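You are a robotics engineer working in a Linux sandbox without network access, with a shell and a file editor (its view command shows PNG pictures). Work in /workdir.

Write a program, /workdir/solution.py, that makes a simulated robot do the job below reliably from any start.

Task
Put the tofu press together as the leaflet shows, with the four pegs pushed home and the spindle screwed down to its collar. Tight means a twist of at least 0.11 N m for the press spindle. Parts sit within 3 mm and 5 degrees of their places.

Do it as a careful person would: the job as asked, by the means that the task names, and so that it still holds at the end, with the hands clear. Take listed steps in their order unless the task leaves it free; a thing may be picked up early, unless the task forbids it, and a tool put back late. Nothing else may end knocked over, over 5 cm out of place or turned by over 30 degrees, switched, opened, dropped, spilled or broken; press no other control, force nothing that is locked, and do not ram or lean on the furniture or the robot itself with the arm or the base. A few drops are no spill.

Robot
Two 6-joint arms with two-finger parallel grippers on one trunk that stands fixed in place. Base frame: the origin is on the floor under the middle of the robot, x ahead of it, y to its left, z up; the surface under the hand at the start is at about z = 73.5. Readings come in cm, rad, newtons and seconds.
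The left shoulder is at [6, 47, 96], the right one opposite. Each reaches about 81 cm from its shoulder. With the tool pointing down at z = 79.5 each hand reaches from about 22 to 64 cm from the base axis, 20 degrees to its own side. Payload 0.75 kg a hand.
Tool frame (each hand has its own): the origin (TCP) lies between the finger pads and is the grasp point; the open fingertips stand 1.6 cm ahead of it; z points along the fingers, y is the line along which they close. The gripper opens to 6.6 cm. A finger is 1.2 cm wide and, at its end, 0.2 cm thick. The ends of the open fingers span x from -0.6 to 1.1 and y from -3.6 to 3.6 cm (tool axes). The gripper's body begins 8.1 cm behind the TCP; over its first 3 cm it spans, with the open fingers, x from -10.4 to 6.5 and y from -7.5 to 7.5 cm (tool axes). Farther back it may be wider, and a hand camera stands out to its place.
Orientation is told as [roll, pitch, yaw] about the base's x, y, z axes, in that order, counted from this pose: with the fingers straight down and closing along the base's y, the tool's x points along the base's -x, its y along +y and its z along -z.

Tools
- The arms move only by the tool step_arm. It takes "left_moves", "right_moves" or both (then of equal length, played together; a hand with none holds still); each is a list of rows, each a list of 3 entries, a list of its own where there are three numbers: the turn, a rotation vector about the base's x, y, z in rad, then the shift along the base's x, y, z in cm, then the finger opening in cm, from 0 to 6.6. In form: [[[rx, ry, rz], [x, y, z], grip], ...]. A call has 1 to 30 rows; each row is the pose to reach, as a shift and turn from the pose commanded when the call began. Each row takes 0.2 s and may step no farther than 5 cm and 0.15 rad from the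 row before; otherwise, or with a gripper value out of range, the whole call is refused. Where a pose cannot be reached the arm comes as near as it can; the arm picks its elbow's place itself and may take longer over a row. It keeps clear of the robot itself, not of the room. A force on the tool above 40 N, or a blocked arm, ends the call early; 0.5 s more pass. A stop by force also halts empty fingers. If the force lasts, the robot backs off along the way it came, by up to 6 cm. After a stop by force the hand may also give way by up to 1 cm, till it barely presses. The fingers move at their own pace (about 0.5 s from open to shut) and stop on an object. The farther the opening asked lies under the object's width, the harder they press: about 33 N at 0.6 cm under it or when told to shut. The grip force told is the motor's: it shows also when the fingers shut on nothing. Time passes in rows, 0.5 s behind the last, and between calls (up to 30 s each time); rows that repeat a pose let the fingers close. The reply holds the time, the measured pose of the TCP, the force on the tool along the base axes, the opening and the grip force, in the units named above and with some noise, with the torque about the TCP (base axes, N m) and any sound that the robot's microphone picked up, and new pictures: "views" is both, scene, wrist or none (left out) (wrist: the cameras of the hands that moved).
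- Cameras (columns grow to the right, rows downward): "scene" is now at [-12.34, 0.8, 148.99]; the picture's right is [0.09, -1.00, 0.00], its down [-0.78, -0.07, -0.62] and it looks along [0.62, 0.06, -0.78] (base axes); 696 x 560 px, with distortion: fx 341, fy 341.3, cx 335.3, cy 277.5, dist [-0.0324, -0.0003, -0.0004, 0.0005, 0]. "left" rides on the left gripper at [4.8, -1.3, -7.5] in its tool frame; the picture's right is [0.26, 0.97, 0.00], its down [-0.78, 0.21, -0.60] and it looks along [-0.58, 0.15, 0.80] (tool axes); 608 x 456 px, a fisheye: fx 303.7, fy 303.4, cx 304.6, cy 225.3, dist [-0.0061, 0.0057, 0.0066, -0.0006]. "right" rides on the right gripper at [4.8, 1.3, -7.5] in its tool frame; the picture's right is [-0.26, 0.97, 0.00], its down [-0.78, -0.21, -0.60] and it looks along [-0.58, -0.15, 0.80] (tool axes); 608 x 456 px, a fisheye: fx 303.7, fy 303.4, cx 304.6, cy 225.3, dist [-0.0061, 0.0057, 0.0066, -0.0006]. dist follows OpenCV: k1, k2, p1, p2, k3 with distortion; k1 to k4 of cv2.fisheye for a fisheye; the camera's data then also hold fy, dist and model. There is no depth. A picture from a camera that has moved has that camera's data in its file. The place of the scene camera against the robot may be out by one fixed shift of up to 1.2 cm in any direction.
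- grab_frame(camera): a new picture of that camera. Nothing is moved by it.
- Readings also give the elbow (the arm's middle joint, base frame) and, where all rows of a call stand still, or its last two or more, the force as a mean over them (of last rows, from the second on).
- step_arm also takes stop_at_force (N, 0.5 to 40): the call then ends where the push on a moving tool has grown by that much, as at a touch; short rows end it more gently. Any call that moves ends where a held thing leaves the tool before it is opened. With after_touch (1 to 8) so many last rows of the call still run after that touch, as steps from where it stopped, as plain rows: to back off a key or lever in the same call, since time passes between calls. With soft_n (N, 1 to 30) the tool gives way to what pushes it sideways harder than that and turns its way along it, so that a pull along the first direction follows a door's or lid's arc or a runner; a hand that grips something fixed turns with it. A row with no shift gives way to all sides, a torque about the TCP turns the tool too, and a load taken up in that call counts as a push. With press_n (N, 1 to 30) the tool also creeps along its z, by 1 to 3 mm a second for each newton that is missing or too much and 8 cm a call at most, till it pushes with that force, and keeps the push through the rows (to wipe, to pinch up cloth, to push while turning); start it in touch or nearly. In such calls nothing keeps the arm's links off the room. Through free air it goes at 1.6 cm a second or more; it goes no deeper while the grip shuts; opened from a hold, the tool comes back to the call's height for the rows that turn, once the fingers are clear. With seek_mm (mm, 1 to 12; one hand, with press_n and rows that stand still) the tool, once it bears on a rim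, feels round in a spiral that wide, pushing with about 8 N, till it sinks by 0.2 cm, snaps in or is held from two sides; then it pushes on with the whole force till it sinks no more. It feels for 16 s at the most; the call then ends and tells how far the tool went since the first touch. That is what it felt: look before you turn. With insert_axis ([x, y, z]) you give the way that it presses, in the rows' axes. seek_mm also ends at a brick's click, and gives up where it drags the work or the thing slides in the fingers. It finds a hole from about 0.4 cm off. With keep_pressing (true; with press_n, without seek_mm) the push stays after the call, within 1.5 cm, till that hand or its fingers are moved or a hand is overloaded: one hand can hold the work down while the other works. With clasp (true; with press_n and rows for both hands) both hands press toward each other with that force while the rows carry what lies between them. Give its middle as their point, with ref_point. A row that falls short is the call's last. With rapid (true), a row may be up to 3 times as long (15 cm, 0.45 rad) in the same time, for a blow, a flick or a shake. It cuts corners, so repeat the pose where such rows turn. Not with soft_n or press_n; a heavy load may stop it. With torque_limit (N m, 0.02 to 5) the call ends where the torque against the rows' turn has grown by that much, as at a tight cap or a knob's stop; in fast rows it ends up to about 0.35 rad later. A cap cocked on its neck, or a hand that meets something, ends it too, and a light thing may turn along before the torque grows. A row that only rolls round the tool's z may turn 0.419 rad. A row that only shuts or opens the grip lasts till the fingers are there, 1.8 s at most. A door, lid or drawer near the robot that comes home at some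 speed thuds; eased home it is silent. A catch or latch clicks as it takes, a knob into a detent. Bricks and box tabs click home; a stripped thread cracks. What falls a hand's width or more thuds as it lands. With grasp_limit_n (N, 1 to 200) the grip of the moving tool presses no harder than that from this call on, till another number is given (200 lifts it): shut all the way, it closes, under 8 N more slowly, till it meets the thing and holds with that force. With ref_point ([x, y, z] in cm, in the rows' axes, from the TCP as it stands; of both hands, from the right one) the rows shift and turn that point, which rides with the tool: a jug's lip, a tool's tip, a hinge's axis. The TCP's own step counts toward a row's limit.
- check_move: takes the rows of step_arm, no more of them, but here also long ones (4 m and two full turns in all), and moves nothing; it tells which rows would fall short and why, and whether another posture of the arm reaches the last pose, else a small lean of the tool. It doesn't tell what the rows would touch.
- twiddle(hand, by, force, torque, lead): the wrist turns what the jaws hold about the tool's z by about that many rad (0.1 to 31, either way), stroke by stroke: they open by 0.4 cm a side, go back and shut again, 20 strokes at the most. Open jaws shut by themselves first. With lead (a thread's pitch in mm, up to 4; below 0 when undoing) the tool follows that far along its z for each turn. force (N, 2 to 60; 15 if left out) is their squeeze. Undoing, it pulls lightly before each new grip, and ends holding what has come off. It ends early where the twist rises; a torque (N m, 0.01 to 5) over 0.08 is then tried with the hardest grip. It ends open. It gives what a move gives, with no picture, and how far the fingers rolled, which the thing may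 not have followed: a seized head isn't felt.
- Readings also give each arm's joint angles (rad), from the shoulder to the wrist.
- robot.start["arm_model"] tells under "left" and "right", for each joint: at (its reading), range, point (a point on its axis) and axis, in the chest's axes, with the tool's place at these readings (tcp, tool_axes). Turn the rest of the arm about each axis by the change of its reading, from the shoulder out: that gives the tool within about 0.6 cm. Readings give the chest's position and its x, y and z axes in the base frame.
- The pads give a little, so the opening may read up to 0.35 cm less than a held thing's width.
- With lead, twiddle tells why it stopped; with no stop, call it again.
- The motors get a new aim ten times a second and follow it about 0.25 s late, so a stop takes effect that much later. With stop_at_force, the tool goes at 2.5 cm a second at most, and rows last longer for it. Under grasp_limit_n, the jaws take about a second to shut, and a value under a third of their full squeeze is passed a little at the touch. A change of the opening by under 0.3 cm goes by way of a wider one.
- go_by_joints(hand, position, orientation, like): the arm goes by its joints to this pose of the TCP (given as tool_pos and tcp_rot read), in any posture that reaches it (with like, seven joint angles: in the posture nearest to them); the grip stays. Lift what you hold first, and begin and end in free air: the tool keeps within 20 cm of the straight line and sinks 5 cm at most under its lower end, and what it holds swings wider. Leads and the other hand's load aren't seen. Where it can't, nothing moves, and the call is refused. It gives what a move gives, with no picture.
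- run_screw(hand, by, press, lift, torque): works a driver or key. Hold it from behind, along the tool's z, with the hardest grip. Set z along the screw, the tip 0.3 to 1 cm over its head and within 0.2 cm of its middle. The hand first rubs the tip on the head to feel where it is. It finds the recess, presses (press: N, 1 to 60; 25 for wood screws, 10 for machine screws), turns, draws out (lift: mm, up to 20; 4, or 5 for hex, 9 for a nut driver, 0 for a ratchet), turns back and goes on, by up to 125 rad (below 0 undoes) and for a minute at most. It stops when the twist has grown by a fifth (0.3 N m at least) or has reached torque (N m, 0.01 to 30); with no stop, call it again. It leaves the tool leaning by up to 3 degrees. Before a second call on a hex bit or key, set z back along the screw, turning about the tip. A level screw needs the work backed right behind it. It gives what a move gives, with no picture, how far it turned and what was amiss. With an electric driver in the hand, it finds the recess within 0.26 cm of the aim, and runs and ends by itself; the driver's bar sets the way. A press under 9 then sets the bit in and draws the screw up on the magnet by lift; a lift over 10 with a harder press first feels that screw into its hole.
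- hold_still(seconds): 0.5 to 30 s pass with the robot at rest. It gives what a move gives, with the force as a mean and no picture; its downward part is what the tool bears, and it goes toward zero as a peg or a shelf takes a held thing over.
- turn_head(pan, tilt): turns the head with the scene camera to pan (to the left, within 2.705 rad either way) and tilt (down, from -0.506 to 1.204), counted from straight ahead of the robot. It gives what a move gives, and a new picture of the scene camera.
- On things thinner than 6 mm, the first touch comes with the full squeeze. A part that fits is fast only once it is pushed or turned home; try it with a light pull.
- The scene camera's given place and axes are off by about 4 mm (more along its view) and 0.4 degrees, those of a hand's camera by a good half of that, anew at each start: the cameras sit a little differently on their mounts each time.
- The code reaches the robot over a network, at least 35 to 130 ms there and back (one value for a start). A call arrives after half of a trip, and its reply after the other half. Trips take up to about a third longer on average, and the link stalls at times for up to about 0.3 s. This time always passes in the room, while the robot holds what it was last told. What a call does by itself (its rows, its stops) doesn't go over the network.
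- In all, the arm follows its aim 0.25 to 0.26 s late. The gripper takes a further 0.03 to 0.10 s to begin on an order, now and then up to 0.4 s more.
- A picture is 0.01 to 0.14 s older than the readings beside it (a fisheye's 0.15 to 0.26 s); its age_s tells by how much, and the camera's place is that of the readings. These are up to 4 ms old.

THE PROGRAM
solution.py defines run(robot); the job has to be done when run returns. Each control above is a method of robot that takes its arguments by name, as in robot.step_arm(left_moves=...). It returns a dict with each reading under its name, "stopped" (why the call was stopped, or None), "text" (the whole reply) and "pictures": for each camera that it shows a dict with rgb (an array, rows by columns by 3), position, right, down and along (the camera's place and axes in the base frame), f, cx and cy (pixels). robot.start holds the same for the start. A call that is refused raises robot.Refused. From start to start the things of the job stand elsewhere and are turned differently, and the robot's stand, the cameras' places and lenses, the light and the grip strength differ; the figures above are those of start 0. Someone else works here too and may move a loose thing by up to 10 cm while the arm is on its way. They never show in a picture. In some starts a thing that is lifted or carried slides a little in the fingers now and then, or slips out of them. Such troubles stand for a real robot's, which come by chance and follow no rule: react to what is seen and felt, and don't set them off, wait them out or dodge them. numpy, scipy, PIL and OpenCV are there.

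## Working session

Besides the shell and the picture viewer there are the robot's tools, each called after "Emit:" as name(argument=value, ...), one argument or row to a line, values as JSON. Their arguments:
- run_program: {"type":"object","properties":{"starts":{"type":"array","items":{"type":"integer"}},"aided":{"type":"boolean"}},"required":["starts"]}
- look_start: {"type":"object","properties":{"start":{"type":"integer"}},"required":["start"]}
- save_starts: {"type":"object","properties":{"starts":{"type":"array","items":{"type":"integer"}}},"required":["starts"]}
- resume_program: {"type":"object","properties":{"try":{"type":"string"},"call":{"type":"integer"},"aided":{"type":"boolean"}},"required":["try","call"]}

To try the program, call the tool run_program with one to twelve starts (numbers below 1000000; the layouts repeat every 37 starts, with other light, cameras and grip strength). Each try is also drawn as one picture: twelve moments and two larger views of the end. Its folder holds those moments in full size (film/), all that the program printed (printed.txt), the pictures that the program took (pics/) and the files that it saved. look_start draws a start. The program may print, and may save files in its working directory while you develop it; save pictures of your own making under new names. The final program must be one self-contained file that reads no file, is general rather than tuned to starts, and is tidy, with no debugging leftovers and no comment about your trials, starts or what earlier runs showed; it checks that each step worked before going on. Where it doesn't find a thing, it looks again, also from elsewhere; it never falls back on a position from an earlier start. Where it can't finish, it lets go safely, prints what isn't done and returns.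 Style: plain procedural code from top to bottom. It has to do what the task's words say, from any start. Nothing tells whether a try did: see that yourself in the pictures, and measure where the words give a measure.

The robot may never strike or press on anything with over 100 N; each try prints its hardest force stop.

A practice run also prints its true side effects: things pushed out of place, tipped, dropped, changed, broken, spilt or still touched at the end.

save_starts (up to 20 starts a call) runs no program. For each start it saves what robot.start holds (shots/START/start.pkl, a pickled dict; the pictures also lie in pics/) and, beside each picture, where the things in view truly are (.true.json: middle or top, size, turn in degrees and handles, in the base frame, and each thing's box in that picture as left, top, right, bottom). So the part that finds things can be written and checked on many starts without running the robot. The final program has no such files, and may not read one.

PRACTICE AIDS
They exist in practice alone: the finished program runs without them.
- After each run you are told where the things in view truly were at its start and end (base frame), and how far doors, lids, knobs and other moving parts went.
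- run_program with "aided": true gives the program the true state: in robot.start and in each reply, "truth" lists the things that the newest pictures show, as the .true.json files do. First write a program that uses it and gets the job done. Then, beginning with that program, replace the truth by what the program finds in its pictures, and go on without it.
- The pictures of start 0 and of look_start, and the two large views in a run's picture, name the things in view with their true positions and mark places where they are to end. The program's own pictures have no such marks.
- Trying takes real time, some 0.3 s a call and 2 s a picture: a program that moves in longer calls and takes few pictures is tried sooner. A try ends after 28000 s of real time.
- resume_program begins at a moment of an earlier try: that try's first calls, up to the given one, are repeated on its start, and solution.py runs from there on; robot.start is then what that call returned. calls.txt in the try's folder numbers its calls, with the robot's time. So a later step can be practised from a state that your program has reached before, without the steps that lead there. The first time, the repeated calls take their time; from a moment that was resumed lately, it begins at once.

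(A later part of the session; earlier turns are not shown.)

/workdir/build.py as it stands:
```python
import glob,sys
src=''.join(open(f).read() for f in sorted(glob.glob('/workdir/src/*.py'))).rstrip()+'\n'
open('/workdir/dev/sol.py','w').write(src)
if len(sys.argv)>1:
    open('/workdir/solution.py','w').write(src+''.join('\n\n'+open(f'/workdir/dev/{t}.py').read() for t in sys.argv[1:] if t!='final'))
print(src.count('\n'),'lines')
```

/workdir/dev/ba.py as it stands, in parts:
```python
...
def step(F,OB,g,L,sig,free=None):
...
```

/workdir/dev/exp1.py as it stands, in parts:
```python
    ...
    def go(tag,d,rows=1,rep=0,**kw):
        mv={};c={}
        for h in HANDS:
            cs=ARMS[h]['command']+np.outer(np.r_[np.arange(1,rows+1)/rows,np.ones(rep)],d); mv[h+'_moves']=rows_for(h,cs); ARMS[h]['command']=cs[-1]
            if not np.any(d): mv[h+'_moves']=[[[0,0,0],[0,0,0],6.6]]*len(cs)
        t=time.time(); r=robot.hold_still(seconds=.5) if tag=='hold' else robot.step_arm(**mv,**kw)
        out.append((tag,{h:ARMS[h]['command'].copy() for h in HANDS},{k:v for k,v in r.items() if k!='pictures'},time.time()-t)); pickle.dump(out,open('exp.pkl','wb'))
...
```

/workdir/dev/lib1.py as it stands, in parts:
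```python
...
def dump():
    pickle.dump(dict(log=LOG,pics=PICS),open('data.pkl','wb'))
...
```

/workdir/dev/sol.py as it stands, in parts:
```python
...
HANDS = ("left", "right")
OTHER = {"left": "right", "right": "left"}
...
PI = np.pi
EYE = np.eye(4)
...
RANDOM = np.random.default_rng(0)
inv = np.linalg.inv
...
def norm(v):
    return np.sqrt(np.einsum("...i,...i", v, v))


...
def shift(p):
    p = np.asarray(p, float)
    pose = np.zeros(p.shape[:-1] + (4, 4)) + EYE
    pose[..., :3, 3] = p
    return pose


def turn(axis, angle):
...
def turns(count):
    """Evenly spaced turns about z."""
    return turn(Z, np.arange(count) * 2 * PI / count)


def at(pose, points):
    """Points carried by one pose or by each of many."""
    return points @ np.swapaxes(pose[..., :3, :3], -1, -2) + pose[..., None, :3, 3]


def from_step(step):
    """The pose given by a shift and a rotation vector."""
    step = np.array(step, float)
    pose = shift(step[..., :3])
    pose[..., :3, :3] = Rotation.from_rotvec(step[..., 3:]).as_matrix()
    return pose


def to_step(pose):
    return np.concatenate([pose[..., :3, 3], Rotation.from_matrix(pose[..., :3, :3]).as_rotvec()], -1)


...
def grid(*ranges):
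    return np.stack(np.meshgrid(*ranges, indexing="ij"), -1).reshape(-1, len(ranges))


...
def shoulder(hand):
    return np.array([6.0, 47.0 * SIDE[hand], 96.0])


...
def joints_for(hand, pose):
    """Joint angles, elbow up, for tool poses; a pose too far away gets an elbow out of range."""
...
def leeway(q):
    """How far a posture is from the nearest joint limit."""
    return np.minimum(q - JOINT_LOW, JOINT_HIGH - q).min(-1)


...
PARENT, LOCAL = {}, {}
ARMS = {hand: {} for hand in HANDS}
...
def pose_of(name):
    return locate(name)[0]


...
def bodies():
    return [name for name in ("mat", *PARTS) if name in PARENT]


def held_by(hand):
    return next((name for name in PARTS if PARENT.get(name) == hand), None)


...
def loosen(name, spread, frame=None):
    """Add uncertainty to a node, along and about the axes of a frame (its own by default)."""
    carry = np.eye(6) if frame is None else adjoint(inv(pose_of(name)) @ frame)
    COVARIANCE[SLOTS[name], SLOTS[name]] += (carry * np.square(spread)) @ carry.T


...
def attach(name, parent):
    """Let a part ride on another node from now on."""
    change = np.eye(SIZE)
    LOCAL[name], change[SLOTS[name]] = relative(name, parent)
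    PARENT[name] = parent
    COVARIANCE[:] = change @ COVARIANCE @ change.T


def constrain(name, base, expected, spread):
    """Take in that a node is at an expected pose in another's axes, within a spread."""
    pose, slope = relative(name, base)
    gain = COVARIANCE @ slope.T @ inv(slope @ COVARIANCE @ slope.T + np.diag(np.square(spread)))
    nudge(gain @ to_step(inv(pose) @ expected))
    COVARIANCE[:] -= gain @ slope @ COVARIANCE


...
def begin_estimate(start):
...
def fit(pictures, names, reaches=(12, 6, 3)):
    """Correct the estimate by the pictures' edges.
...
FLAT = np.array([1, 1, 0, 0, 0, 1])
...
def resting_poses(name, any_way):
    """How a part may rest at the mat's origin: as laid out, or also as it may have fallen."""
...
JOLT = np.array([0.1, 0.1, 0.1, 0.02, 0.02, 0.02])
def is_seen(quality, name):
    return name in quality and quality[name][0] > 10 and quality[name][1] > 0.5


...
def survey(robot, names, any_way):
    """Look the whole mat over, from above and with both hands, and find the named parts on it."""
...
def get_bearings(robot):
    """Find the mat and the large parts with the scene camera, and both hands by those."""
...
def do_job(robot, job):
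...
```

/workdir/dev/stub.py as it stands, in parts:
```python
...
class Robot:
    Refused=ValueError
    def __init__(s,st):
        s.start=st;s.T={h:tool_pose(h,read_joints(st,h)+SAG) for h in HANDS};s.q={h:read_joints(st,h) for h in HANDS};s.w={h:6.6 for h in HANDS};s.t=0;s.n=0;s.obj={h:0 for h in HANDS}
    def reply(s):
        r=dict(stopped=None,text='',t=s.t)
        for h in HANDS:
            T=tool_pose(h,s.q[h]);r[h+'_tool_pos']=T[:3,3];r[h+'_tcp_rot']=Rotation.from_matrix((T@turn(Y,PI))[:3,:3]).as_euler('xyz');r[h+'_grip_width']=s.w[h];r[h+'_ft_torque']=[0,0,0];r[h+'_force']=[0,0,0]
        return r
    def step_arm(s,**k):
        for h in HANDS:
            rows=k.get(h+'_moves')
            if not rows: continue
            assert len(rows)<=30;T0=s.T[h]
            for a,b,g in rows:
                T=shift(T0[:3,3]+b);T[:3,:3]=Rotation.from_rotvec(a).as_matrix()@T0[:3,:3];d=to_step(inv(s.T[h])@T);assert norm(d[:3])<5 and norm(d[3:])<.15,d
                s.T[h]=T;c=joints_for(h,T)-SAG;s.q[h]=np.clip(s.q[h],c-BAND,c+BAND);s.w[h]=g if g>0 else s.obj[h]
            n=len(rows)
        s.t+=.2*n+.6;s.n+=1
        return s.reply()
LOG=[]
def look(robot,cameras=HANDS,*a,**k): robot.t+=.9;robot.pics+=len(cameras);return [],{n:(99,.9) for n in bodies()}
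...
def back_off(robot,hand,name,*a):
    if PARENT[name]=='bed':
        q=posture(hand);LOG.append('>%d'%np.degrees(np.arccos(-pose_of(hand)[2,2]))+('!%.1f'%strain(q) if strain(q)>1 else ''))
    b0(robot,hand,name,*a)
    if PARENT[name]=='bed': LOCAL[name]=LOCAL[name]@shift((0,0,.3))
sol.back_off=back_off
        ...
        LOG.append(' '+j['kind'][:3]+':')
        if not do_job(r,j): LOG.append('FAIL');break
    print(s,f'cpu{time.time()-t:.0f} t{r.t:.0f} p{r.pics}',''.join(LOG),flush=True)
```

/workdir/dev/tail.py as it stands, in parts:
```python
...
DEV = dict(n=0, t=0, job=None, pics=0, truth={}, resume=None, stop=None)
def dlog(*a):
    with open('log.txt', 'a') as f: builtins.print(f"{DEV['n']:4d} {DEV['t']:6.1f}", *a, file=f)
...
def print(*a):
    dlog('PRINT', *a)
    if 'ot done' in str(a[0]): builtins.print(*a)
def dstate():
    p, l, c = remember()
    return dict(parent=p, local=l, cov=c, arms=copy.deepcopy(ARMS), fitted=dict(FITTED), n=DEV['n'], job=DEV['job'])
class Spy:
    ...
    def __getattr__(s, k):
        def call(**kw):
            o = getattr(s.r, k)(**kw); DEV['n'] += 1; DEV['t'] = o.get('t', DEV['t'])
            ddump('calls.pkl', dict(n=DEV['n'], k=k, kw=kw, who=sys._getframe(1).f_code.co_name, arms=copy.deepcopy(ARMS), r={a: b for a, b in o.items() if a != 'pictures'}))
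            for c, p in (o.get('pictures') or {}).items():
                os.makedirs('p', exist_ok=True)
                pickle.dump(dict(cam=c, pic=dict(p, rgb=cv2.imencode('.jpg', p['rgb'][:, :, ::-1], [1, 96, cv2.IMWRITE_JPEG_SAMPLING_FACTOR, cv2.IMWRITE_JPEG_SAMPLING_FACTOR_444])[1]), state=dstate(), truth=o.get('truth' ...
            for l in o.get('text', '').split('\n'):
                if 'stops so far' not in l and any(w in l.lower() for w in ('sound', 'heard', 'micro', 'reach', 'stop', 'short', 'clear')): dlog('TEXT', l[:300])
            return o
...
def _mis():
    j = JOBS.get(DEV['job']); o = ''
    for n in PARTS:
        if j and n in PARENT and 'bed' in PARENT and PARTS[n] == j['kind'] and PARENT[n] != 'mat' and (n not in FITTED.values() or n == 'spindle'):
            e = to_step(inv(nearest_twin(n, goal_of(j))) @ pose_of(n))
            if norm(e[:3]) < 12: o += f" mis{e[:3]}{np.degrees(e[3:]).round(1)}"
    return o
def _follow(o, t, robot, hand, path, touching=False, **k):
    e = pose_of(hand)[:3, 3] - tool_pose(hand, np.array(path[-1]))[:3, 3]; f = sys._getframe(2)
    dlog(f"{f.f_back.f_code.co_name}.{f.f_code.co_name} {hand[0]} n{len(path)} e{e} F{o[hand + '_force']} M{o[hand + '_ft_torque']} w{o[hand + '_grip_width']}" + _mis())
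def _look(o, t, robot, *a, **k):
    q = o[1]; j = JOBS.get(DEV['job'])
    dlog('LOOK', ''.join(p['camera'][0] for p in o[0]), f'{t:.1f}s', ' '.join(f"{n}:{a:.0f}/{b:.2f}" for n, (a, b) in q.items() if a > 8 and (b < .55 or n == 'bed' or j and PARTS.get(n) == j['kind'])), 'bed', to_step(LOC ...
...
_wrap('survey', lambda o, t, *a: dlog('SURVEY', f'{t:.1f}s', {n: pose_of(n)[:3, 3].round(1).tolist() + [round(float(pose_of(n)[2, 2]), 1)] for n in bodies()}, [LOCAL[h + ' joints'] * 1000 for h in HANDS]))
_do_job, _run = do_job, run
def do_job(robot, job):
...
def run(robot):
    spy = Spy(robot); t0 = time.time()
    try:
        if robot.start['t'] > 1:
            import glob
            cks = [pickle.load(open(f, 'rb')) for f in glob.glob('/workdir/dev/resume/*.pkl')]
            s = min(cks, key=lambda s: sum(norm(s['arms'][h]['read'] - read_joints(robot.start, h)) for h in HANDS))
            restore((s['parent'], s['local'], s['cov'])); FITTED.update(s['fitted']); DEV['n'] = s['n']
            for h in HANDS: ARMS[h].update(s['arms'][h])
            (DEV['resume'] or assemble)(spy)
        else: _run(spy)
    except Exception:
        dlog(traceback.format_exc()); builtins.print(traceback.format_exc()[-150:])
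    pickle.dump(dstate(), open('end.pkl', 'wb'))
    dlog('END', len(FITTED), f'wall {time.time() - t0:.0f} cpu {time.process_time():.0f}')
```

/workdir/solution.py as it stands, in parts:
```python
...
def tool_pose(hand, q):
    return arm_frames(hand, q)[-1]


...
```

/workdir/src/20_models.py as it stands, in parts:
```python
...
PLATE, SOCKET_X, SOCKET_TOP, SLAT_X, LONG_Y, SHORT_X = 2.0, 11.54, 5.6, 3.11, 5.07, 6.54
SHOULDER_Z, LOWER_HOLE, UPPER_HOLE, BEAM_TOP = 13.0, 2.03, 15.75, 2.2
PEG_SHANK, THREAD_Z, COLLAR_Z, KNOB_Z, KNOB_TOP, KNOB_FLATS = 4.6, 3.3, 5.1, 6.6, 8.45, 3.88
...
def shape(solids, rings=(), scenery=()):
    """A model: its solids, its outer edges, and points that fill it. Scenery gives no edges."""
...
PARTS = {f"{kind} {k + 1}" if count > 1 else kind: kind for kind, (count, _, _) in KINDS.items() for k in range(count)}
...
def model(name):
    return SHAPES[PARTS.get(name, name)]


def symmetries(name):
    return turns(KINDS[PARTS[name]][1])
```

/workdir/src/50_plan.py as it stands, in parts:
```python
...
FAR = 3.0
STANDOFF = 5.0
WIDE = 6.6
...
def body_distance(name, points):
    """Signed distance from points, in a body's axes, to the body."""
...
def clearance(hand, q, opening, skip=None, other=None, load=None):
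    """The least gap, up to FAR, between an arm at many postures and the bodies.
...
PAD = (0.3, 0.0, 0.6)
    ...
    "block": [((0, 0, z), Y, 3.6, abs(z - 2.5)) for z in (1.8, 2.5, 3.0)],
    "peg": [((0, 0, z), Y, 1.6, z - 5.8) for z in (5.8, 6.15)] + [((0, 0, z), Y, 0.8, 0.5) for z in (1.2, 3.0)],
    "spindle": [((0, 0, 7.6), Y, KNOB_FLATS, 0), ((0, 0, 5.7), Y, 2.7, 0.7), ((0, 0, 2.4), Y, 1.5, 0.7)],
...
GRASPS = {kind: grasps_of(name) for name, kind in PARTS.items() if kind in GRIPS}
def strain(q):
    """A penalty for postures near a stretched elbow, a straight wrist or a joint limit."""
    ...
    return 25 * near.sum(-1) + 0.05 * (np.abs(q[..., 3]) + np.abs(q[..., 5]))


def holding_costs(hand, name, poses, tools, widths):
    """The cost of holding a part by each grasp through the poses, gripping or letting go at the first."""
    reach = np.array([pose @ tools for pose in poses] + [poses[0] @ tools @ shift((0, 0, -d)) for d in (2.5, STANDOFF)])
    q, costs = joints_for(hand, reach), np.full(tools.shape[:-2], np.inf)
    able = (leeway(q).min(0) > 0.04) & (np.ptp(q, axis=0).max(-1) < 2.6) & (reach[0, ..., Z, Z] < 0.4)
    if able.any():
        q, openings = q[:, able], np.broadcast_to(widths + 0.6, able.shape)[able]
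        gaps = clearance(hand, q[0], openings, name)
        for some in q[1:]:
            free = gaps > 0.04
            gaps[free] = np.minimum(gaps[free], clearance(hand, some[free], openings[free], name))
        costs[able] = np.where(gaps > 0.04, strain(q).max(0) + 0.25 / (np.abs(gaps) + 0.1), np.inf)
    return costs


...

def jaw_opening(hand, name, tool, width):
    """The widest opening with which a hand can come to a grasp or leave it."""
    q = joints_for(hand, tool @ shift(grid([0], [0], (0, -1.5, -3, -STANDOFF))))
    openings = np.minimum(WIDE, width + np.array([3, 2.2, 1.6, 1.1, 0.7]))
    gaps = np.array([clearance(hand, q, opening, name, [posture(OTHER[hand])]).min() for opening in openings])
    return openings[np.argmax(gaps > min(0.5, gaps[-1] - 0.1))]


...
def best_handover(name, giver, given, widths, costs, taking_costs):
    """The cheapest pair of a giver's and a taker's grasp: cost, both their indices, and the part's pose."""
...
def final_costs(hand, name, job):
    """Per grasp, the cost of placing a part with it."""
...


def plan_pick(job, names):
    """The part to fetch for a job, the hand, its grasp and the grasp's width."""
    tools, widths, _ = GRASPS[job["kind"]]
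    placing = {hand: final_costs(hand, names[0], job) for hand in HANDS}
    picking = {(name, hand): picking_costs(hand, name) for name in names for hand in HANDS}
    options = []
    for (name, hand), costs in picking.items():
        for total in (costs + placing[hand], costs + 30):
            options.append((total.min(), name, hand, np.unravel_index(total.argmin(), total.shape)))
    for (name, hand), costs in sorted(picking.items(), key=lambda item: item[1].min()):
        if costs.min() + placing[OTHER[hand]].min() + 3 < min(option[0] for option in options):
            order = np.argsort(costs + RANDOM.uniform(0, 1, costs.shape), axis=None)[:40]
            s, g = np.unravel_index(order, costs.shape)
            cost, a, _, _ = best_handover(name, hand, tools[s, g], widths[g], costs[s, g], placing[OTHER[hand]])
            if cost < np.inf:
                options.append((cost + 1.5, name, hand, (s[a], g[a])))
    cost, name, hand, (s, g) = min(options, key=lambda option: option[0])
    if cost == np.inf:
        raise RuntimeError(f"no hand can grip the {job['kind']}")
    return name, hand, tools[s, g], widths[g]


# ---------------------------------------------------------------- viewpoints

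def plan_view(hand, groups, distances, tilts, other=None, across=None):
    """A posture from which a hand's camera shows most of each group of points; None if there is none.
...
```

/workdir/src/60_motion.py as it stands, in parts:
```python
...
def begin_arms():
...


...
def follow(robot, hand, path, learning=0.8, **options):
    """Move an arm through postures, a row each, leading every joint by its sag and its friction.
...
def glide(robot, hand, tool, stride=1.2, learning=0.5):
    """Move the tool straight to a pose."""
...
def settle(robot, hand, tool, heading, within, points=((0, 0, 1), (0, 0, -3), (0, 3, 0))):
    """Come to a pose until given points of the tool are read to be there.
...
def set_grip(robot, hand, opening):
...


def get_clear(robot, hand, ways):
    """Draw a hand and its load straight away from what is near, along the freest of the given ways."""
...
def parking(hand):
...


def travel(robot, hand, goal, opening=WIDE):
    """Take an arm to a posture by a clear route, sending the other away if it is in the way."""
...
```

```bash
cd /workdir && cat > src/70_task.py <<'EOF'
# ---------------------------------------------------------------- the leaflet

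def job(label, kind, seat, depth, tips, guides=(), floor=0.0):
    """One part to fit.

    It goes in along its own -z toward its seat in the bed's axes, from the height at which its
    tips meet their holes (depth) to the one at which pushing ends (floor). Guides are the
    earlier jobs whose parts it goes into or onto, one for each tip.
    """
    return dict(label=label, kind=kind, seat=seat, depth=depth, hover=max(depth + 1.6, 3.0), floor=floor,
                tips=np.array(tips, float), guides=guides)


def leaflet():
    ends, origin, level = (("left", -1), ("right", 1)), [(0, 0, 0)], turn(X, PI / 2)
    jobs = [job(f"{end} upright", "upright", shift((a * SOCKET_X, 0, PLATE)), 3.6, [(-1.5, 0, 0), (1.5, 0, 0)])
            for end, a in ends]
    jobs += [job(f"lower {end} peg", "peg", shift((a * SOCKET_X, PEG_SHANK - 1.84, PLATE + LOWER_HOLE)) @ level,
                 PEG_SHANK, origin) for end, a in ends]
    jobs += [job(f"{end} slat", "slat", shift((a * SLAT_X, 0, PLATE)), 1.05, [(0, -2.2, 0), (0, 2.2, 0)])
             for end, a in ends]
    jobs += [job(f"{end} long side", "long side", shift((0, b * LONG_Y, PLATE)), 0.7, [(-4.5, 0, 0), (4.5, 0, 0)])
             for end, b in (("far", 1), ("near", -1))]
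    jobs += [job(f"{end} short side", "short side", shift((a * SHORT_X, 0, PLATE)) @ turn(Z, PI / 2), 6.0,
                 [(-LONG_Y, 0, 1.5), (LONG_Y, 0, 1.5)], ("near long side", "far long side")) for end, a in ends]
    jobs += [job("lid", "lid", shift((0, 0, PLATE + 1.6)), 4.4, [(-5.8, 0, 0), (5.8, 0, 0)],
                 ("left short side", "right short side")),
             job("block", "block", shift((0, 0, PLATE + 5.8)), 1.0, origin, ("lid",)),
             job("beam", "beam", shift((0, 0, PLATE + SHOULDER_Z)), 4.6, [(-SOCKET_X, 0, 0), (SOCKET_X, 0, 0)],
                 ("left upright", "right upright"))]
    jobs += [job(f"upper {end} peg", "peg", shift((a * SOCKET_X, PEG_SHANK - 1.8, PLATE + UPPER_HOLE)) @ level,
                 PEG_SHANK, origin, (f"{end} upright",)) for end, a in ends]
    return jobs + [job("spindle", "spindle", shift((0, 0, PLATE + SHOULDER_Z + BEAM_TOP - COLLAR_Z)), COLLAR_Z,
                       origin, ("beam",), COLLAR_Z - THREAD_Z)]


JOBS = {entry["label"]: entry for entry in leaflet()}
FITTED = {}


def nearest_twin(name, pose):
    """Of the poses in which a part looks the same, the one nearest to how it is turned now."""
    twins = pose @ symmetries(name)
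    return twins[np.argmax((twins[:, :3, :3] * pose_of(name)[:3, :3]).sum((1, 2)))]


def seat_of(job):
    """A job's seat in the base frame, with the bed's y pointing away from the robot."""
    bed = pose_of("bed")
    return bed @ turn(Z, PI * (bed[X, Y] < 0)) @ job["seat"]


def goal_of(job):
    """A job's seat, shifted and turned by as much as its guides stand off theirs."""
    seat, tips, moved = seat_of(job), job["tips"], []
    if not job["guides"] or any(FITTED.get(label) not in PARENT for label in job["guides"]):
        return seat
    for tip, label in zip(tips, job["guides"]):
        name = FITTED[label]
        moved.append(at(inv(seat) @ pose_of(name) @ inv(nearest_twin(name, seat_of(JOBS[label]))) @ seat, tip[None])[0])
    span = moved[-1] - moved[0]
    return seat @ shift(np.mean(moved - tips, 0) * [1, 1, len(moved) == 1]) @ turn(Z, np.arctan2(span[Y], span[X]))


def misfit(name, job):
    """How high a part stands over its goal, how far its tips are off sideways, and how far it leans."""
    error = inv(nearest_twin(name, goal_of(job))) @ pose_of(name)
    off = at(error, job["tips"]) - job["tips"]
    return off[:, Z].mean(), norm(off[:, :2]).max(), np.arccos(min(1, error[Z, Z]))


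def is_started(name, job):
    height, aside, lean = misfit(name, job)
    return -0.6 < height < job["depth"] - 0.25 and aside < 0.6 and lean < 0.25


def is_home(name, job, slack=1.0):
    height, aside, lean = misfit(name, job)
    if job["floor"]:
        return is_started(name, job) and height < job["floor"] + 0.4 * slack
    return -0.6 < height < 0.18 * slack and aside < 0.27 * slack and lean < 0.065 * slack


# ---------------------------------------------------------------- handling parts

def grip(robot, hand, name, grasp, width):
    """Shut the fingers on a part and check that they have it."""
    opening = ARMS[hand]["grip"]
    set_grip(robot, hand, 0)
    loosen(name, [0.08, 0.3, 0.08, 0.1, 0.02, 0.1], pose_of(hand) @ shift(PAD))
    if not width - 0.6 < ARMS[hand]["width"] < width + 0.3:
        set_grip(robot, hand, opening)
        raise RuntimeError(f"the {hand} hand missed the {PARTS[name]}")
    ARMS[hand]["holding"] = width
    attach(name, hand)
    slid = to_step(LOCAL[name] @ grasp) * [1, 0, 1, 0, 1, 0]
    constrain(hand, name, grasp @ inv(from_step(slid)), [9, 0.04, 9, 0.015, 9, 0.015])


def reach_for(robot, hand, name, grasp, width):
    """Bring the open fingers round a part, making sure on the way that it is still there."""
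    planned = pose_of(name) @ grasp
    cameras = HANDS if PARENT[name] in HANDS else [hand]

    def check():
        moved = to_step(inv(planned) @ pose_of(name) @ grasp)
        if norm(moved[:3]) > 1.5 or norm(moved[3:]) > 0.25:
            raise RuntimeError(f"the {PARTS[name]} has moved")

    travel(robot, hand, joints_for(hand, planned @ shift((0, 0, -STANDOFF))), jaw_opening(hand, name, planned, width))
    if not is_seen(look(robot, cameras)[1], name) and PARENT[name] == "mat":
        del PARENT[name]
        raise RuntimeError(f"the {PARTS[name]} is no longer where it was")
    check()
    settle(robot, hand, pose_of(name) @ grasp @ shift((0, 0, -3.3)), planned[:3, Z], 0.2)
    glide(robot, hand, pose_of(name) @ grasp @ shift((0, 0, -1.1)))
    look(robot, cameras)
    check()
    glide(robot, hand, pose_of(name) @ grasp, 0.6, 0.4)
    if norm((pose_of(hand) - pose_of(name) @ grasp)[:3, 3]) > 0.18:
        glide(robot, hand, pose_of(name) @ grasp, learning=0)


def back_off(robot, hand, name):
    """Open the fingers round a part and draw the hand back along them."""
    set_grip(robot, hand, jaw_opening(hand, name, pose_of(hand), ARMS[hand]["holding"]))
    get_clear(robot, hand, [-pose_of(hand)[:3, Z]])


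def let_go(robot, name, support):
    """Ease off a part, leave it to a support, and look at how it stands."""
    hand = PARENT[name]
    glide(robot, hand, pose_of(hand), learning=0)
    attach(name, support)
    back_off(robot, hand, name)
    loosen(name, JOLT)
    loosen("bed", JOLT * FLAT)
    look(robot)


def put_down(robot, name):
    """Set a held part down on a free spot of the mat."""
    hand = PARENT[name]
    pose = plan_rest(name)
    travel(robot, hand, joints_for(hand, shift(4 * UP) @ pose @ inv(LOCAL[name])))
    look(robot, [hand])
    settle(robot, hand, shift(UP) @ pose @ inv(LOCAL[name]), -UP, 0.25)
    glide(robot, hand, shift(-0.3 * UP) @ pose @ inv(LOCAL[name]), 0.4, 0)
    let_go(robot, name, "mat")


def hand_over(robot, name, job):
    """Pass a part to the other hand, in a grasp that suits the job if there is one."""
    giver, (tools, widths, penalties) = PARENT[name], GRASPS[PARTS[name]]
    costs = np.minimum(final_costs(OTHER[giver], name, job), penalties + 20)
    _, _, taken, pose = best_handover(name, giver, inv(LOCAL[name])[None], [ARMS[giver]["holding"]], np.zeros(1), costs)
    if pose is None:
        return put_down(robot, name)
    travel(robot, giver, joints_for(giver, pose @ inv(LOCAL[name])))
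    reach_for(robot, OTHER[giver], name, tools[taken], widths[taken[1]])
    grip(robot, OTHER[giver], name, tools[taken], widths[taken[1]])
    back_off(robot, giver, name)


# ---------------------------------------------------------------- fitting parts

def tool_at(name, job, height, aside=(0, 0)):
    """The tool's pose that holds a part at a height over its goal."""
    return nearest_twin(name, goal_of(job)) @ shift((*aside, height)) @ inv(LOCAL[name])


def watch(robot, name, job):
    """Bring the free hand's camera to where it sees a part meet its place."""
    hand = PARENT[name]
    tips, mouth = at(pose_of(name), job["tips"]), at(goal_of(job), job["tips"] + (0, 0, job["depth"]))
    own = at(pose_of(name), model(name)["points"])
    press = np.vstack([at(pose_of(other), model(other)["points"]) for other in ["bed", *FITTED.values()]])
    groups = [points[np.argsort(norm(points - spot))[:count]] for points, spots, count in
              ((own, tips, 50), (press, mouth, 80)) for spot in spots]
    seated = tool_at(name, job, 0)
    sweep = joints_for(hand, np.array([pose_of(hand), seated, seated @ shift((0, 0, -STANDOFF))]))
    lines = [mouth.mean(0) - pose_of(hand + " camera")[:3, 3]]
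    q = plan_view(OTHER[hand], groups, (16, 20, 25, 32), (0.4, 0.65, 0.9, 1.15), sweep, lines)
    travel(robot, OTHER[hand], parking(OTHER[hand]) if q is None else q)


def line_up(robot, name, job, aside):
    """Hold a part just over the mouth of its place, as exactly as the cameras can tell."""
    hand = PARENT[name]
    for _ in range(3):
        tool, tips = tool_at(name, job, job["depth"] + 0.35, aside), at(LOCAL[name], job["tips"])
        if norm(at(tool, tips) - at(pose_of(hand), tips)).max() < 0.12:
            break
        settle(robot, hand, tool, -goal_of(job)[:3, Z], 0.075, tips)
        look(robot)


def push_in(robot, name, job, aside):
    """Lower a part in steps, rocking it where it sticks; True once it is home."""
    hand, stalls = PARENT[name], 0
    while stalls < 4:
        before = misfit(name, job)[0]
        started = is_started(name, job)
        aim = max(job["floor"] - 0.4 - 0.15 * stalls, before - 1.2 if started else job["depth"] - 0.65)
        if stalls:
            circle = 0.1 * stalls * turns(8)[:, :2, X]
            follow(robot, hand, joints_for(hand, np.array([tool_at(name, job, before - 0.5, way) for way in circle])), 0)
        glide(robot, hand, tool_at(name, job, aim, aside * (not started)), 0.45, 0)
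        loosen("bed", JOLT * FLAT)
        look(robot)
        if not is_started(name, job):
            return False
        if aim < job["floor"] - 0.2 and is_home(name, job):
            return True
        stalls += before - misfit(name, job)[0] < 0.3
    return False


def place(robot, name, job):
    """Push a part home from over its place, and let go."""
    hand = PARENT[name]
    watch(robot, name, job)
    look(robot)
    for attempt in range(5):
        aside = RANDOM.normal(0, 0.03 * attempt, 2)
        if not is_started(name, job):
            line_up(robot, name, job, aside)
        if push_in(robot, name, job, aside):
            return let_go(robot, name, "bed")
        glide(robot, hand, tool_at(name, job, job["depth"] + 1), learning=0)
        loosen("bed", JOLT * FLAT)
        look(robot)
    raise RuntimeError(f"the {job['label']} does not go in")


def fit_part(robot, job, variety):
    """Take a job's next step from how things stand; True once its part is seen to be home."""
    spare = [name for name in PARTS if PARTS[name] == job["kind"] and name not in FITTED.values()]
    known = [name for name in spare if name in PARENT]
    held = [name for name in known if PARENT[name] in HANDS]
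    started = [name for name in known if is_started(name, job)]
    if started and not held and is_home(started[0], job):
        FITTED[job["label"]] = started[0]
    elif held and held == started:
        place(robot, held[0], job)
    elif held:
        name, hand = held[0], PARENT[held[0]]
        get_clear(robot, hand, [UP])
        costs = placing_costs(hand, name, job, symmetries(name) @ inv(LOCAL[name]), ARMS[hand]["holding"], slack=1)
        if costs.min() == np.inf:
            hand_over(robot, name, job)
        else:
            hover = goal_of(job) @ symmetries(name)[costs.argmin()] @ shift((0, 0, job["hover"]))
            travel(robot, hand, joints_for(hand, hover @ inv(LOCAL[name])))
            place(robot, name, job)
    elif known:
        name, hand, grasp, width = plan_pick(job, started or known, variety)
        reach_for(robot, hand, name, grasp, width)
        grip(robot, hand, name, grasp, width)
    else:
        survey(robot, [name for name in PARTS if name not in PARENT], True)
    return job["label"] in FITTED


# ---------------------------------------------------------------- screwing the spindle down

SIXTH = PI / 3
PITCH = 0.5
TWIST = 0.2


def plan_stroke():
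    """The hand that turns the spindle, its grasp on the knob, and how far it can turn in one stroke."""
    tools, widths, _ = GRASPS["spindle"]
    tools, options = tools[:, widths == KNOB_FLATS].reshape(-1, 4, 4), []
    levels = pose_of("spindle") @ shift([(0, 0, 0), (0, 0, -misfit("spindle", JOBS["spindle"])[0])])
    for hand in HANDS:
        for sweep in (SIXTH, 2 * SIXTH):
            poses = [level @ turn(Z, -angle) for level in levels for angle in np.linspace(0, sweep, 4)]
            costs = holding_costs(hand, "spindle", poses, tools, WIDE - 0.6) + 3 / sweep
            options.append((costs.min(), hand, tools[costs.argmin()], sweep))
    cost, hand, grasp, sweep = min(options, key=lambda option: option[0])
    if cost == np.inf:
        raise RuntimeError("no hand can turn the spindle")
    return hand, grasp, sweep


def turn_left(end):
    """How far the spindle has still to turn, clockwise, to stand as at the end of a stroke."""
    return to_step(inv(end) @ pose_of("spindle"))[5]


def on_thread():
    """The spindle's pose, set upright in the middle of its hole."""
    goal = goal_of(JOBS["spindle"])
    error = inv(goal) @ pose_of("spindle")
    return goal @ shift((0, 0, error[Z, 3])) @ turn(Z, np.arctan2(error[Y, X], error[X, X]))


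def tighten(robot, job, variety):
    """Turn the spindle down by its knob, stroke by stroke; True once it is tight on its collar."""
    hand, grasp, sweep = plan_stroke()
    travel(robot, OTHER[hand], parking(OTHER[hand]))
    reach_for(robot, hand, "spindle", grasp, KNOB_FLATS)
    end = on_thread() @ turn(Z, -sweep)
    for _ in range(40):
        height = misfit("spindle", job)[0]
        grip(robot, hand, "spindle", grasp, KNOB_FLATS)
        pace = 0.12 if height > 0.15 + PITCH * sweep / (2 * PI) else 0.05
        angles = np.linspace(0, turn_left(end), int(turn_left(end) / pace) + 2)[1:]
        poses = on_thread() @ turn(Z, -angles) @ shift(np.outer(angles, (0, 0, -PITCH / (2 * PI))))
        stopped = follow(robot, hand, joints_for(hand, poses @ inv(LOCAL["spindle"])), 0, torque_limit=TWIST)
        attach("spindle", "bed")
        LOCAL["spindle"] = inv(pose_of("bed")) @ on_thread()
        set_grip(robot, hand, WIDE)
        loosen("spindle", [0.05, 0.05, 0.15, 0.01, 0.01, 0.08])
        loosen("bed", 3 * JOLT * FLAT)
        look(robot, [hand])
        if stopped and misfit("spindle", job)[0] < 0.15:
            back_off(robot, hand, "spindle")
            return True
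        back = SIXTH * int((sweep - turn_left(end)) / SIXTH + 0.3)
        LOCAL["spindle"] = LOCAL["spindle"] @ turn(Z, back)
        angles = np.linspace(back, 0, int(back / 0.13) + 2)
        follow(robot, hand, joints_for(hand, pose_of("spindle") @ turn(Z, -angles) @ grasp), 0.6)
        if norm((pose_of(hand) - pose_of("spindle") @ grasp)[:3, 3]) > 0.15:
            glide(robot, hand, pose_of("spindle") @ grasp, learning=0)
    raise RuntimeError("the spindle does not come down")


# ---------------------------------------------------------------- the whole job

def carry_on(robot, step, job):
    """Repeat a step until it reports success, drawing both hands clear after each setback."""
    setbacks, clear = 0, True
    for _ in range(30):
        try:
            for hand in () if clear else HANDS:
                back = pose_of(held_by(hand))[:3, Z] if held_by(hand) else -pose_of(hand)[:3, Z]
                get_clear(robot, hand, [back, UP])
            clear = True
            if step(robot, job, setbacks):
                return True
        except (RuntimeError, robot.Refused) as setback:
            print(f"{job['label']}: {setback}")
            setbacks, clear = setbacks + 1, False
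            if setbacks > 5:
                break
    return False


def undone():
    """The jobs whose parts are not in place, also those that have come out again."""
    for label, name in list(FITTED.items()):
        if name not in PARENT or not is_home(name, JOBS[label], slack=1.6):
            del FITTED[label]
    return [label for label in JOBS if label not in FITTED]


def assemble(robot):
    """Work through the leaflet; returns what is not done."""
    for _ in range(len(JOBS) + 5):
        if not undone() or not carry_on(robot, fit_part, JOBS[undone()[0]]):
            break
    tight = not undone() and carry_on(robot, tighten, JOBS["spindle"])
    return undone() + ([] if tight else ["screwing the spindle down"])


def withdraw(robot, job, variety):
    """Set down whatever is still held and take both hands clear."""
    for hand in HANDS:
        if held_by(hand):
            put_down(robot, held_by(hand))
    for hand in HANDS:
        travel(robot, hand, parking(hand))
    return True


def run(robot):
    begin_estimate(robot.start)
    begin_arms()
    FITTED.clear()
    get_bearings(robot)
    survey(robot, [name for name in PARTS if name not in PARENT], False)
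    finish(robot)


def finish(robot):
    left = assemble(robot)
    carry_on(robot, withdraw, dict(label="withdrawing"))
    print("Not done: " + ", ".join(left) if left else "The press is put together.")
EOF
python - <<'EOF'
p='/workdir/src/50_plan.py';s=open(p).read()
a=s.index("def holding_costs");b=s.index("def jaw_opening")
s=s[:a]+'''def holding_costs(hand, name, poses, tools, widths, slack=0):
    """The cost of holding a part by each grasp through the poses, gripping or letting go at the first.

    With slack, a grasp that the hand already has may come a little nearer to things and to the joints' limits.
    """
    reach = np.array([pose @ tools for pose in poses] + [poses[0] @ tools @ shift((0, 0, -d)) for d in (2.5, STANDOFF)])
    q, costs = joints_for(hand, reach), np.full(tools.shape[:-2], np.inf)
    able = (leeway(q).min(0) > 0.04 - 0.06 * slack) & (np.ptp(q, axis=0).max(-1) < 2.6) & (reach[0, ..., Z, Z] < 0.4)
    if able.any():
        q, openings = q[:, able], np.broadcast_to(widths + 0.6, able.shape)[able]
        gaps = np.full(able.sum(), FAR)
        for some in q:
            free = gaps > 0.04
            gaps[free] = np.minimum(gaps[free], clearance(hand, some[free], openings[free], name) + 0.2 * slack)
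        costs[able] = np.where(gaps > 0.04, strain(q).max(0) + 0.25 / (np.abs(gaps) + 0.1), np.inf)
    return costs


def picking_costs(hand, name):
    tools, widths, penalties = GRASPS[PARTS[name]]
    return holding_costs(hand, name, [pose_of(name), shift((0, 0, 4)) @ pose_of(name)], tools, widths) + penalties


def placing_costs(hand, name, job, tools, widths, slack=0):
    poses = [goal_of(job) @ shift((0, 0, job[height])) for height in ("floor", "hover")]
    return holding_costs(hand, name, poses, tools, widths, slack)


'''+s[b:]
s=s.replace('''def plan_pick(job, names):
    """The part to fetch for a job, the hand, its grasp and the grasp's width."""''','''def plan_pick(job, names, variety):
    """The part to fetch for a job, the hand, its grasp and the grasp's width; variety lets other grasps win."""''')
s=s.replace('''    picking = {(name, hand): picking_costs(hand, name) for name in names for hand in HANDS}
''','''    chance = RANDOM.uniform(0, variety, tools.shape[:2])
    picking = {(name, hand): picking_costs(hand, name) + chance for name in names for hand in HANDS}
''')
s=s.replace('''# ---------------------------------------------------------------- viewpoints
''','''def plan_rest(name):
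    """A pose on a free part of the mat, well within reach, in which a held part can be set down."""
    hand, mat = PARENT[name], pose_of("mat")
    spots = mat @ shift(grid(np.arange(-24, 9, 3), np.arange(-39, 40, 3), [0]))
    for rest in resting_poses(name, True):
        poses = (spots[:, None] @ turns(12) @ rest).reshape(-1, 4, 4)
        outline = at(inv(mat) @ poses, model(name)["points"][::10]) * [1, 1, 0] + (0, 0, 1.3)
        gaps = np.min([body_distance(other, at(inv(pose_of(other)) @ mat, outline)).min(1)
                       for other in bodies()[1:] if other != name], 0)
        free = (gaps > 1) & (np.abs(body_distance("mat", outline) - 1.3).max(1) < 0.1)
        costs = holding_costs(hand, name, [EYE, shift((0, 0, 4))], poses[free] @ inv(LOCAL[name]), ARMS[hand]["holding"])
        costs += 4 / np.minimum(gaps[free], 5) + np.abs(norm(poses[free, :2, 3] - shoulder(hand)[:2]) - 42) / 10
        if np.isfinite(costs).any():
            return poses[free][costs.argmin()]
    raise RuntimeError(f"there is no room to set the {PARTS[name]} down")


# ---------------------------------------------------------------- viewpoints
''')
open(p,'w').write(s)
p='/workdir/dev/stub.py';s=open(p).read()
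s=s.replace("do_job(r,j)","carry_on(r,fit_part,j)")
s=s.replace("    if PARENT[name]=='bed': LOCAL[name]=LOCAL[name]@shift((0,0,.3))","    if PARENT[name]=='bed': LOCAL[name]=LOCAL[name]@shift((0,0,.4))")
s=s.replace("    print(s,f'cpu","""    else:
        try: h,g,sw=plan_stroke();LOG.append(' turn:%s%d/%d'%(h[0],np.degrees(np.arccos(-g[2,2])),round(np.degrees(sw))))
        except RuntimeError as e: LOG.append(' turn:FAIL')
    print(s,f'cpu""")
open(p,'w').write(s)
EOF
python build.py && cd dev && /usr/bin/time -v python stub.py 0 2 2>&1 | grep -v "^\s" ; /usr/bin/time -v python stub.py 7 2>&1 | grep -E "Maximum res|cpu"
```

```text
1793 lines
bash: line 550: /usr/bin/time: No such file or directory
```

```bash
cd /workdir/dev && cat >> stub.py <<'EOF'
  import resource;print('rss MB',resource.getrusage(resource.RUSAGE_SELF).ru_maxrss/1000)
EOF
(timeout 550 python stub.py 0 2 7 3 > s1.txt 2>&1 &) ; timeout 550 python stub.py 10 6 8 9 > s2.txt 2>&1; sleep 15; cat s1.txt s2.txt
```

```text
lower left peg: no hand can grip the peg
lower left peg: no hand can grip the peg
lower left peg: no hand can grip the peg
lower left peg: no hand can grip the peg
lower left peg: no hand can grip the peg
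lower left peg: no hand can grip the peg
0 cpu15 t107 p36  upr:R70L38>70 upr:R29>30 peg:FAIL
lower left peg: no hand can grip the peg
lower left peg: no hand can grip the peg
lower left peg: no hand can grip the peg
lower left peg: no hand can grip the peg
lower left peg: no hand can grip the peg
lower left peg: no hand can grip the peg
2 cpu15 t80 p32  upr:R80>79 upr:R49>49 peg:FAIL
lower left peg: no hand can grip the peg
lower left peg: no hand can grip the peg
lower left peg: no hand can grip the peg
lower left peg: no hand can grip the peg
lower left peg: no hand can grip the peg
lower left peg: no hand can grip the peg
7 cpu14 t82 p32  upr:R80>79 upr:R50>50 peg:FAIL
lower left peg: no hand can grip the peg
lower left peg: no hand can grip the peg
lower left peg: no hand can grip the peg
lower left peg: no hand can grip the peg
lower left peg: no hand can grip the peg
lower left peg: no hand can grip the peg
3 cpu14 t76 p32  upr:L30>29 upr:R30>30 peg:FAIL
rss MB 169.952
lower left peg: no hand can grip the peg
lower left peg: no hand can grip the peg
lower left peg: no hand can grip the peg
lower left peg: no hand can grip the peg
lower left peg: no hand can grip the peg
lower left peg: no hand can grip the peg
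10 cpu15 t81 p32  upr:L49>49 upr:R30>30 peg:FAIL
lower left peg: no hand can grip the peg
lower left peg: no hand can grip the peg
lower left peg: no hand can grip the peg
lower left peg: no hand can grip the peg
lower left peg: no hand can grip the peg
lower left peg: no hand can grip the peg
6 cpu15 t78 p32  upr:R80>79 upr:R30>29 peg:FAIL
lower left peg: no hand can grip the peg
lower left peg: no hand can grip the peg
lower left peg: no hand can grip the peg
lower left peg: no hand can grip the peg
lower left peg: no hand can grip the peg
lower left peg: no hand can grip the peg
8 cpu14 t97 p36  upr:R40L53>59 upr:R29>29 peg:FAIL
lower left peg: no hand can grip the peg
lower left peg: no hand can grip the peg
lower left peg: no hand can grip the peg
lower left peg: no hand can grip the peg
lower left peg: no hand can grip the peg
lower left peg: no hand can grip the peg
9 cpu14 t78 p32  upr:L29>29 upr:R29>29 peg:FAIL
rss MB 167.188
```

```bash
cd /workdir && sed -i 's/for z in (1.2, 3.0)\]/for z in (1.2, 3.4)]/' src/50_plan.py && python build.py && cd dev && (timeout 550 python stub.py 0 2 7 3 > s1.txt 2>&1 &) ; cd /workdir/dev; timeout 550 python stub.py 10 6 8 9 > s2.txt 2>&1; sleep 15; cat s1.txt s2.txt | uniq -c
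```

```text
1793 lines
      1 /workdir/dev/stub.py:29: RuntimeWarning: invalid value encountered in arccos
      1   robot.obj[hand]=width;g0(robot,hand,name,grasp,width,*a);LOG.append(hand[0].upper()+'%d'%np.degrees(np.arccos(-pose_of(hand)[2,2])))
      1 lower right peg: cannot convert float NaN to integer
      1 0 cpu36 t813 p288  upr:R70L38>70 upr:R29>30 peg:R0L70>40 peg:L89>31 sla:R0L56R94L75>40 sla:R19>19!1.3 lon:L20>20 lon:L9>9 sho:L39>40 sho:L40>40 lid:L9>9 blo:R40>40 bea:L20>19 peg:R0L66>9 peg:R0L45>35 spi:R60>60 turn:l20/60
      6 right slat: no hand can grip the slat
      1 2 cpu14 t285 p92  upr:R80>79 upr:R49>49 peg:R0L60>40 peg:R0L98>31 sla:R39L43>39 sla:FAIL
      1 7 cpu35 t773 p276  upr:R80>79 upr:R50>49 peg:R0L67>30 peg:R0L74>31 sla:R10L37>59 sla:R39>39 lon:L29>30!1.5 lon:L9>9 sho:L40>40 sho:L39>39 lid:L19>20 blo:R30>29 bea:L29>29 peg:R0L83>0 peg:R0L89>35 spi:R39>39 turn:l30/60
      1 3 cpu40 t760 p276  upr:L30>30 upr:R29>30 peg:R0L61>33 peg:R0L59>24 sla:R50L49>30 sla:R39>40 lon:L20>20 lon:L9>9 sho:L40>40 sho:L40>40 lid:L9>9 blo:R49>49 bea:L9>9 peg:R0L83>0 peg:R0L38>35 spi:R50>49 turn:l20/60
      1 rss MB 177.332
      1 /workdir/dev/stub.py:29: RuntimeWarning: invalid value encountered in arccos
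      1   robot.obj[hand]=width;g0(robot,hand,name,grasp,width,*a);LOG.append(hand[0].upper()+'%d'%np.degrees(np.arccos(-pose_of(hand)[2,2])))
      1 lower left peg: cannot convert float NaN to integer
      1 10 cpu37 t732 p276  upr:L49>49 upr:R30>30 peg:L61>33 peg:R0L48>30 sla:L40>40 sla:R50L39>20 lon:L9>9 lon:L9>9 sho:L39>40 sho:L39>40 lid:L10>9 blo:R59>60 bea:L10>9 peg:R0L73>9 peg:R0L37>17 spi:R70>70 turn:l19/120
      1 6 cpu34 t791 p276  upr:R80>79 upr:R30>30 peg:R0L67>30 peg:R0L89>31 sla:R39L16>30 sla:R29>30 lon:L30>30!1.6 lon:L9>9 sho:L40>40 sho:L40>40 lid:L19>19 blo:R30>30 bea:L19>19 peg:R0L83>0 peg:R0L73>41 spi:R40>40 turn:l30/60
      6 spindle: no hand can grip the spindle
      1 8 cpu36 t717 p264  upr:R40L53>59 upr:R29>29 peg:R0L61>29 peg:R0L44>31 sla:R39L43>39 sla:R29>30 lon:L29>29!1.6 lon:L9>9 sho:L40>40 sho:L40>40 lid:L19>19 blo:L29>29 bea:L19>19 peg:R0L54>0 peg:R0L79>41 spi:FAIL
      6 spindle: no hand can grip the spindle
      1 9 cpu33 t697 p256  upr:L29>29 upr:R29>29 peg:R0L61>29 peg:R0L44>31 sla:R39>39!1.0 sla:R20>19 lon:L30>30!1.5 lon:L9>9 sho:L40>40 sho:L39>39 lid:L19>19 blo:R29>30 bea:L20>19 peg:R0L68>0 peg:R0L93>35 spi:FAIL
      1 rss MB 178.64
```

```bash
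cd /workdir && python - <<'EOF'
p='/workdir/dev/stub.py';s=open(p).read()
s=s.replace("np.arccos(-pose_of(hand)[2,2])","np.arccos(min(1,-pose_of(hand)[2,2]))").replace("Refused=ValueError","Refused=ZeroDivisionError")
open(p,'w').write(s)
p='/workdir/dev/tail.py';s=open(p).read()
s=s.replace("DEV['t'] = o.get('t', DEV['t'])","DEV['t'] = o.get('t', DEV['t']); DEV['o'] = o if 't' in o else DEV.get('o')")
a=s.index("def _follow");b=s.index("def _look")
s=s[:a]+'''def _follow(st, t, robot, hand, path, *a, **k):
    e = pose_of(hand)[:3, 3] - tool_pose(hand, np.array(path[-1]))[:3, 3]; f = sys._getframe(2); o = DEV['o']
    dlog(f"{f.f_back.f_code.co_name}.{f.f_code.co_name} {hand[0]} n{len(path)} e{e} F{o[hand + '_force']} M{o[hand + '_ft_torque']} w{o[hand + '_grip_width']}" + _mis() + (' STOPPED' if st else ''))
'''+s[b:]
a=s.index("_do_job, _run");b=s.index("def run(robot)")
s=s[:a]+'''_carry_on, _run = carry_on, run
def carry_on(robot, step, job):
    if job['label'] == DEV['stop']: raise SystemError('stop')
    DEV['job'] = job['label']; dlog('JOB', step.__name__, job['label']); pickle.dump(dict(dstate(), t=DEV['t']), open(f"ck_{DEV['n']}.pkl", 'wb'))
    o = _carry_on(robot, step, job)
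    if DEV.get('after'): DEV['after'](robot, step, job, o)
    return o
START = int(os.getcwd().split('start')[-1].split('_')[0]) if 'start' in os.getcwd() else -1
'''+s[b:]
s=s.replace("(DEV['resume'] or assemble)(spy)","(DEV['resume'] or finish)(spy)")
open(p,'w').write(s)
EOF
cat > dev/sub1.py <<'EOF'
_keep = ('upright', 'beam', 'upper', 'spindle') if START // 37 == 1 else ('slat', 'side', 'lid', 'block')
for _l in list(JOBS):
    if not any(k in _l for k in _keep): del JOBS[_l]
if START // 37 != 1:
    def assemble(robot):
        for _ in range(len(JOBS) + 2):
            if not undone() or not carry_on(robot, fit_part, JOBS[undone()[0]]): break
        return undone()
def _over(robot, step, job, ok):
    if step.__name__ == 'tighten' and ok and START in (44, 47):
        hand, grasp, sweep = plan_stroke()
        reach_for(robot, hand, "spindle", grasp, KNOB_FLATS); grip(robot, hand, "spindle", grasp, KNOB_FLATS)
        s = on_thread(); dlog('OVERTURN')
        for a in np.arange(.04, 1.0, .04):
            follow(robot, hand, [joints_for(hand, s @ turn(Z, -a) @ inv(LOCAL["spindle"]))], 0)
        attach('spindle', 'bed'); back_off(robot, hand, 'spindle'); loosen('bed', 10 * JOLT * FLAT); look(robot)
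DEV['after'] = _over
_send = send
def send(robot, commands, **k):
    if DEV['t'] > 800: raise SystemError('time')
    return _send(robot, commands, **k)
EOF
python build.py tail sub1 && python -c "
import ast;ast.parse(open('/workdir/solution.py').read())" && python -m pyflakes solution.py 2>&1 | head
```

```text
1793 lines
python3.13: No module named pyflakes
```

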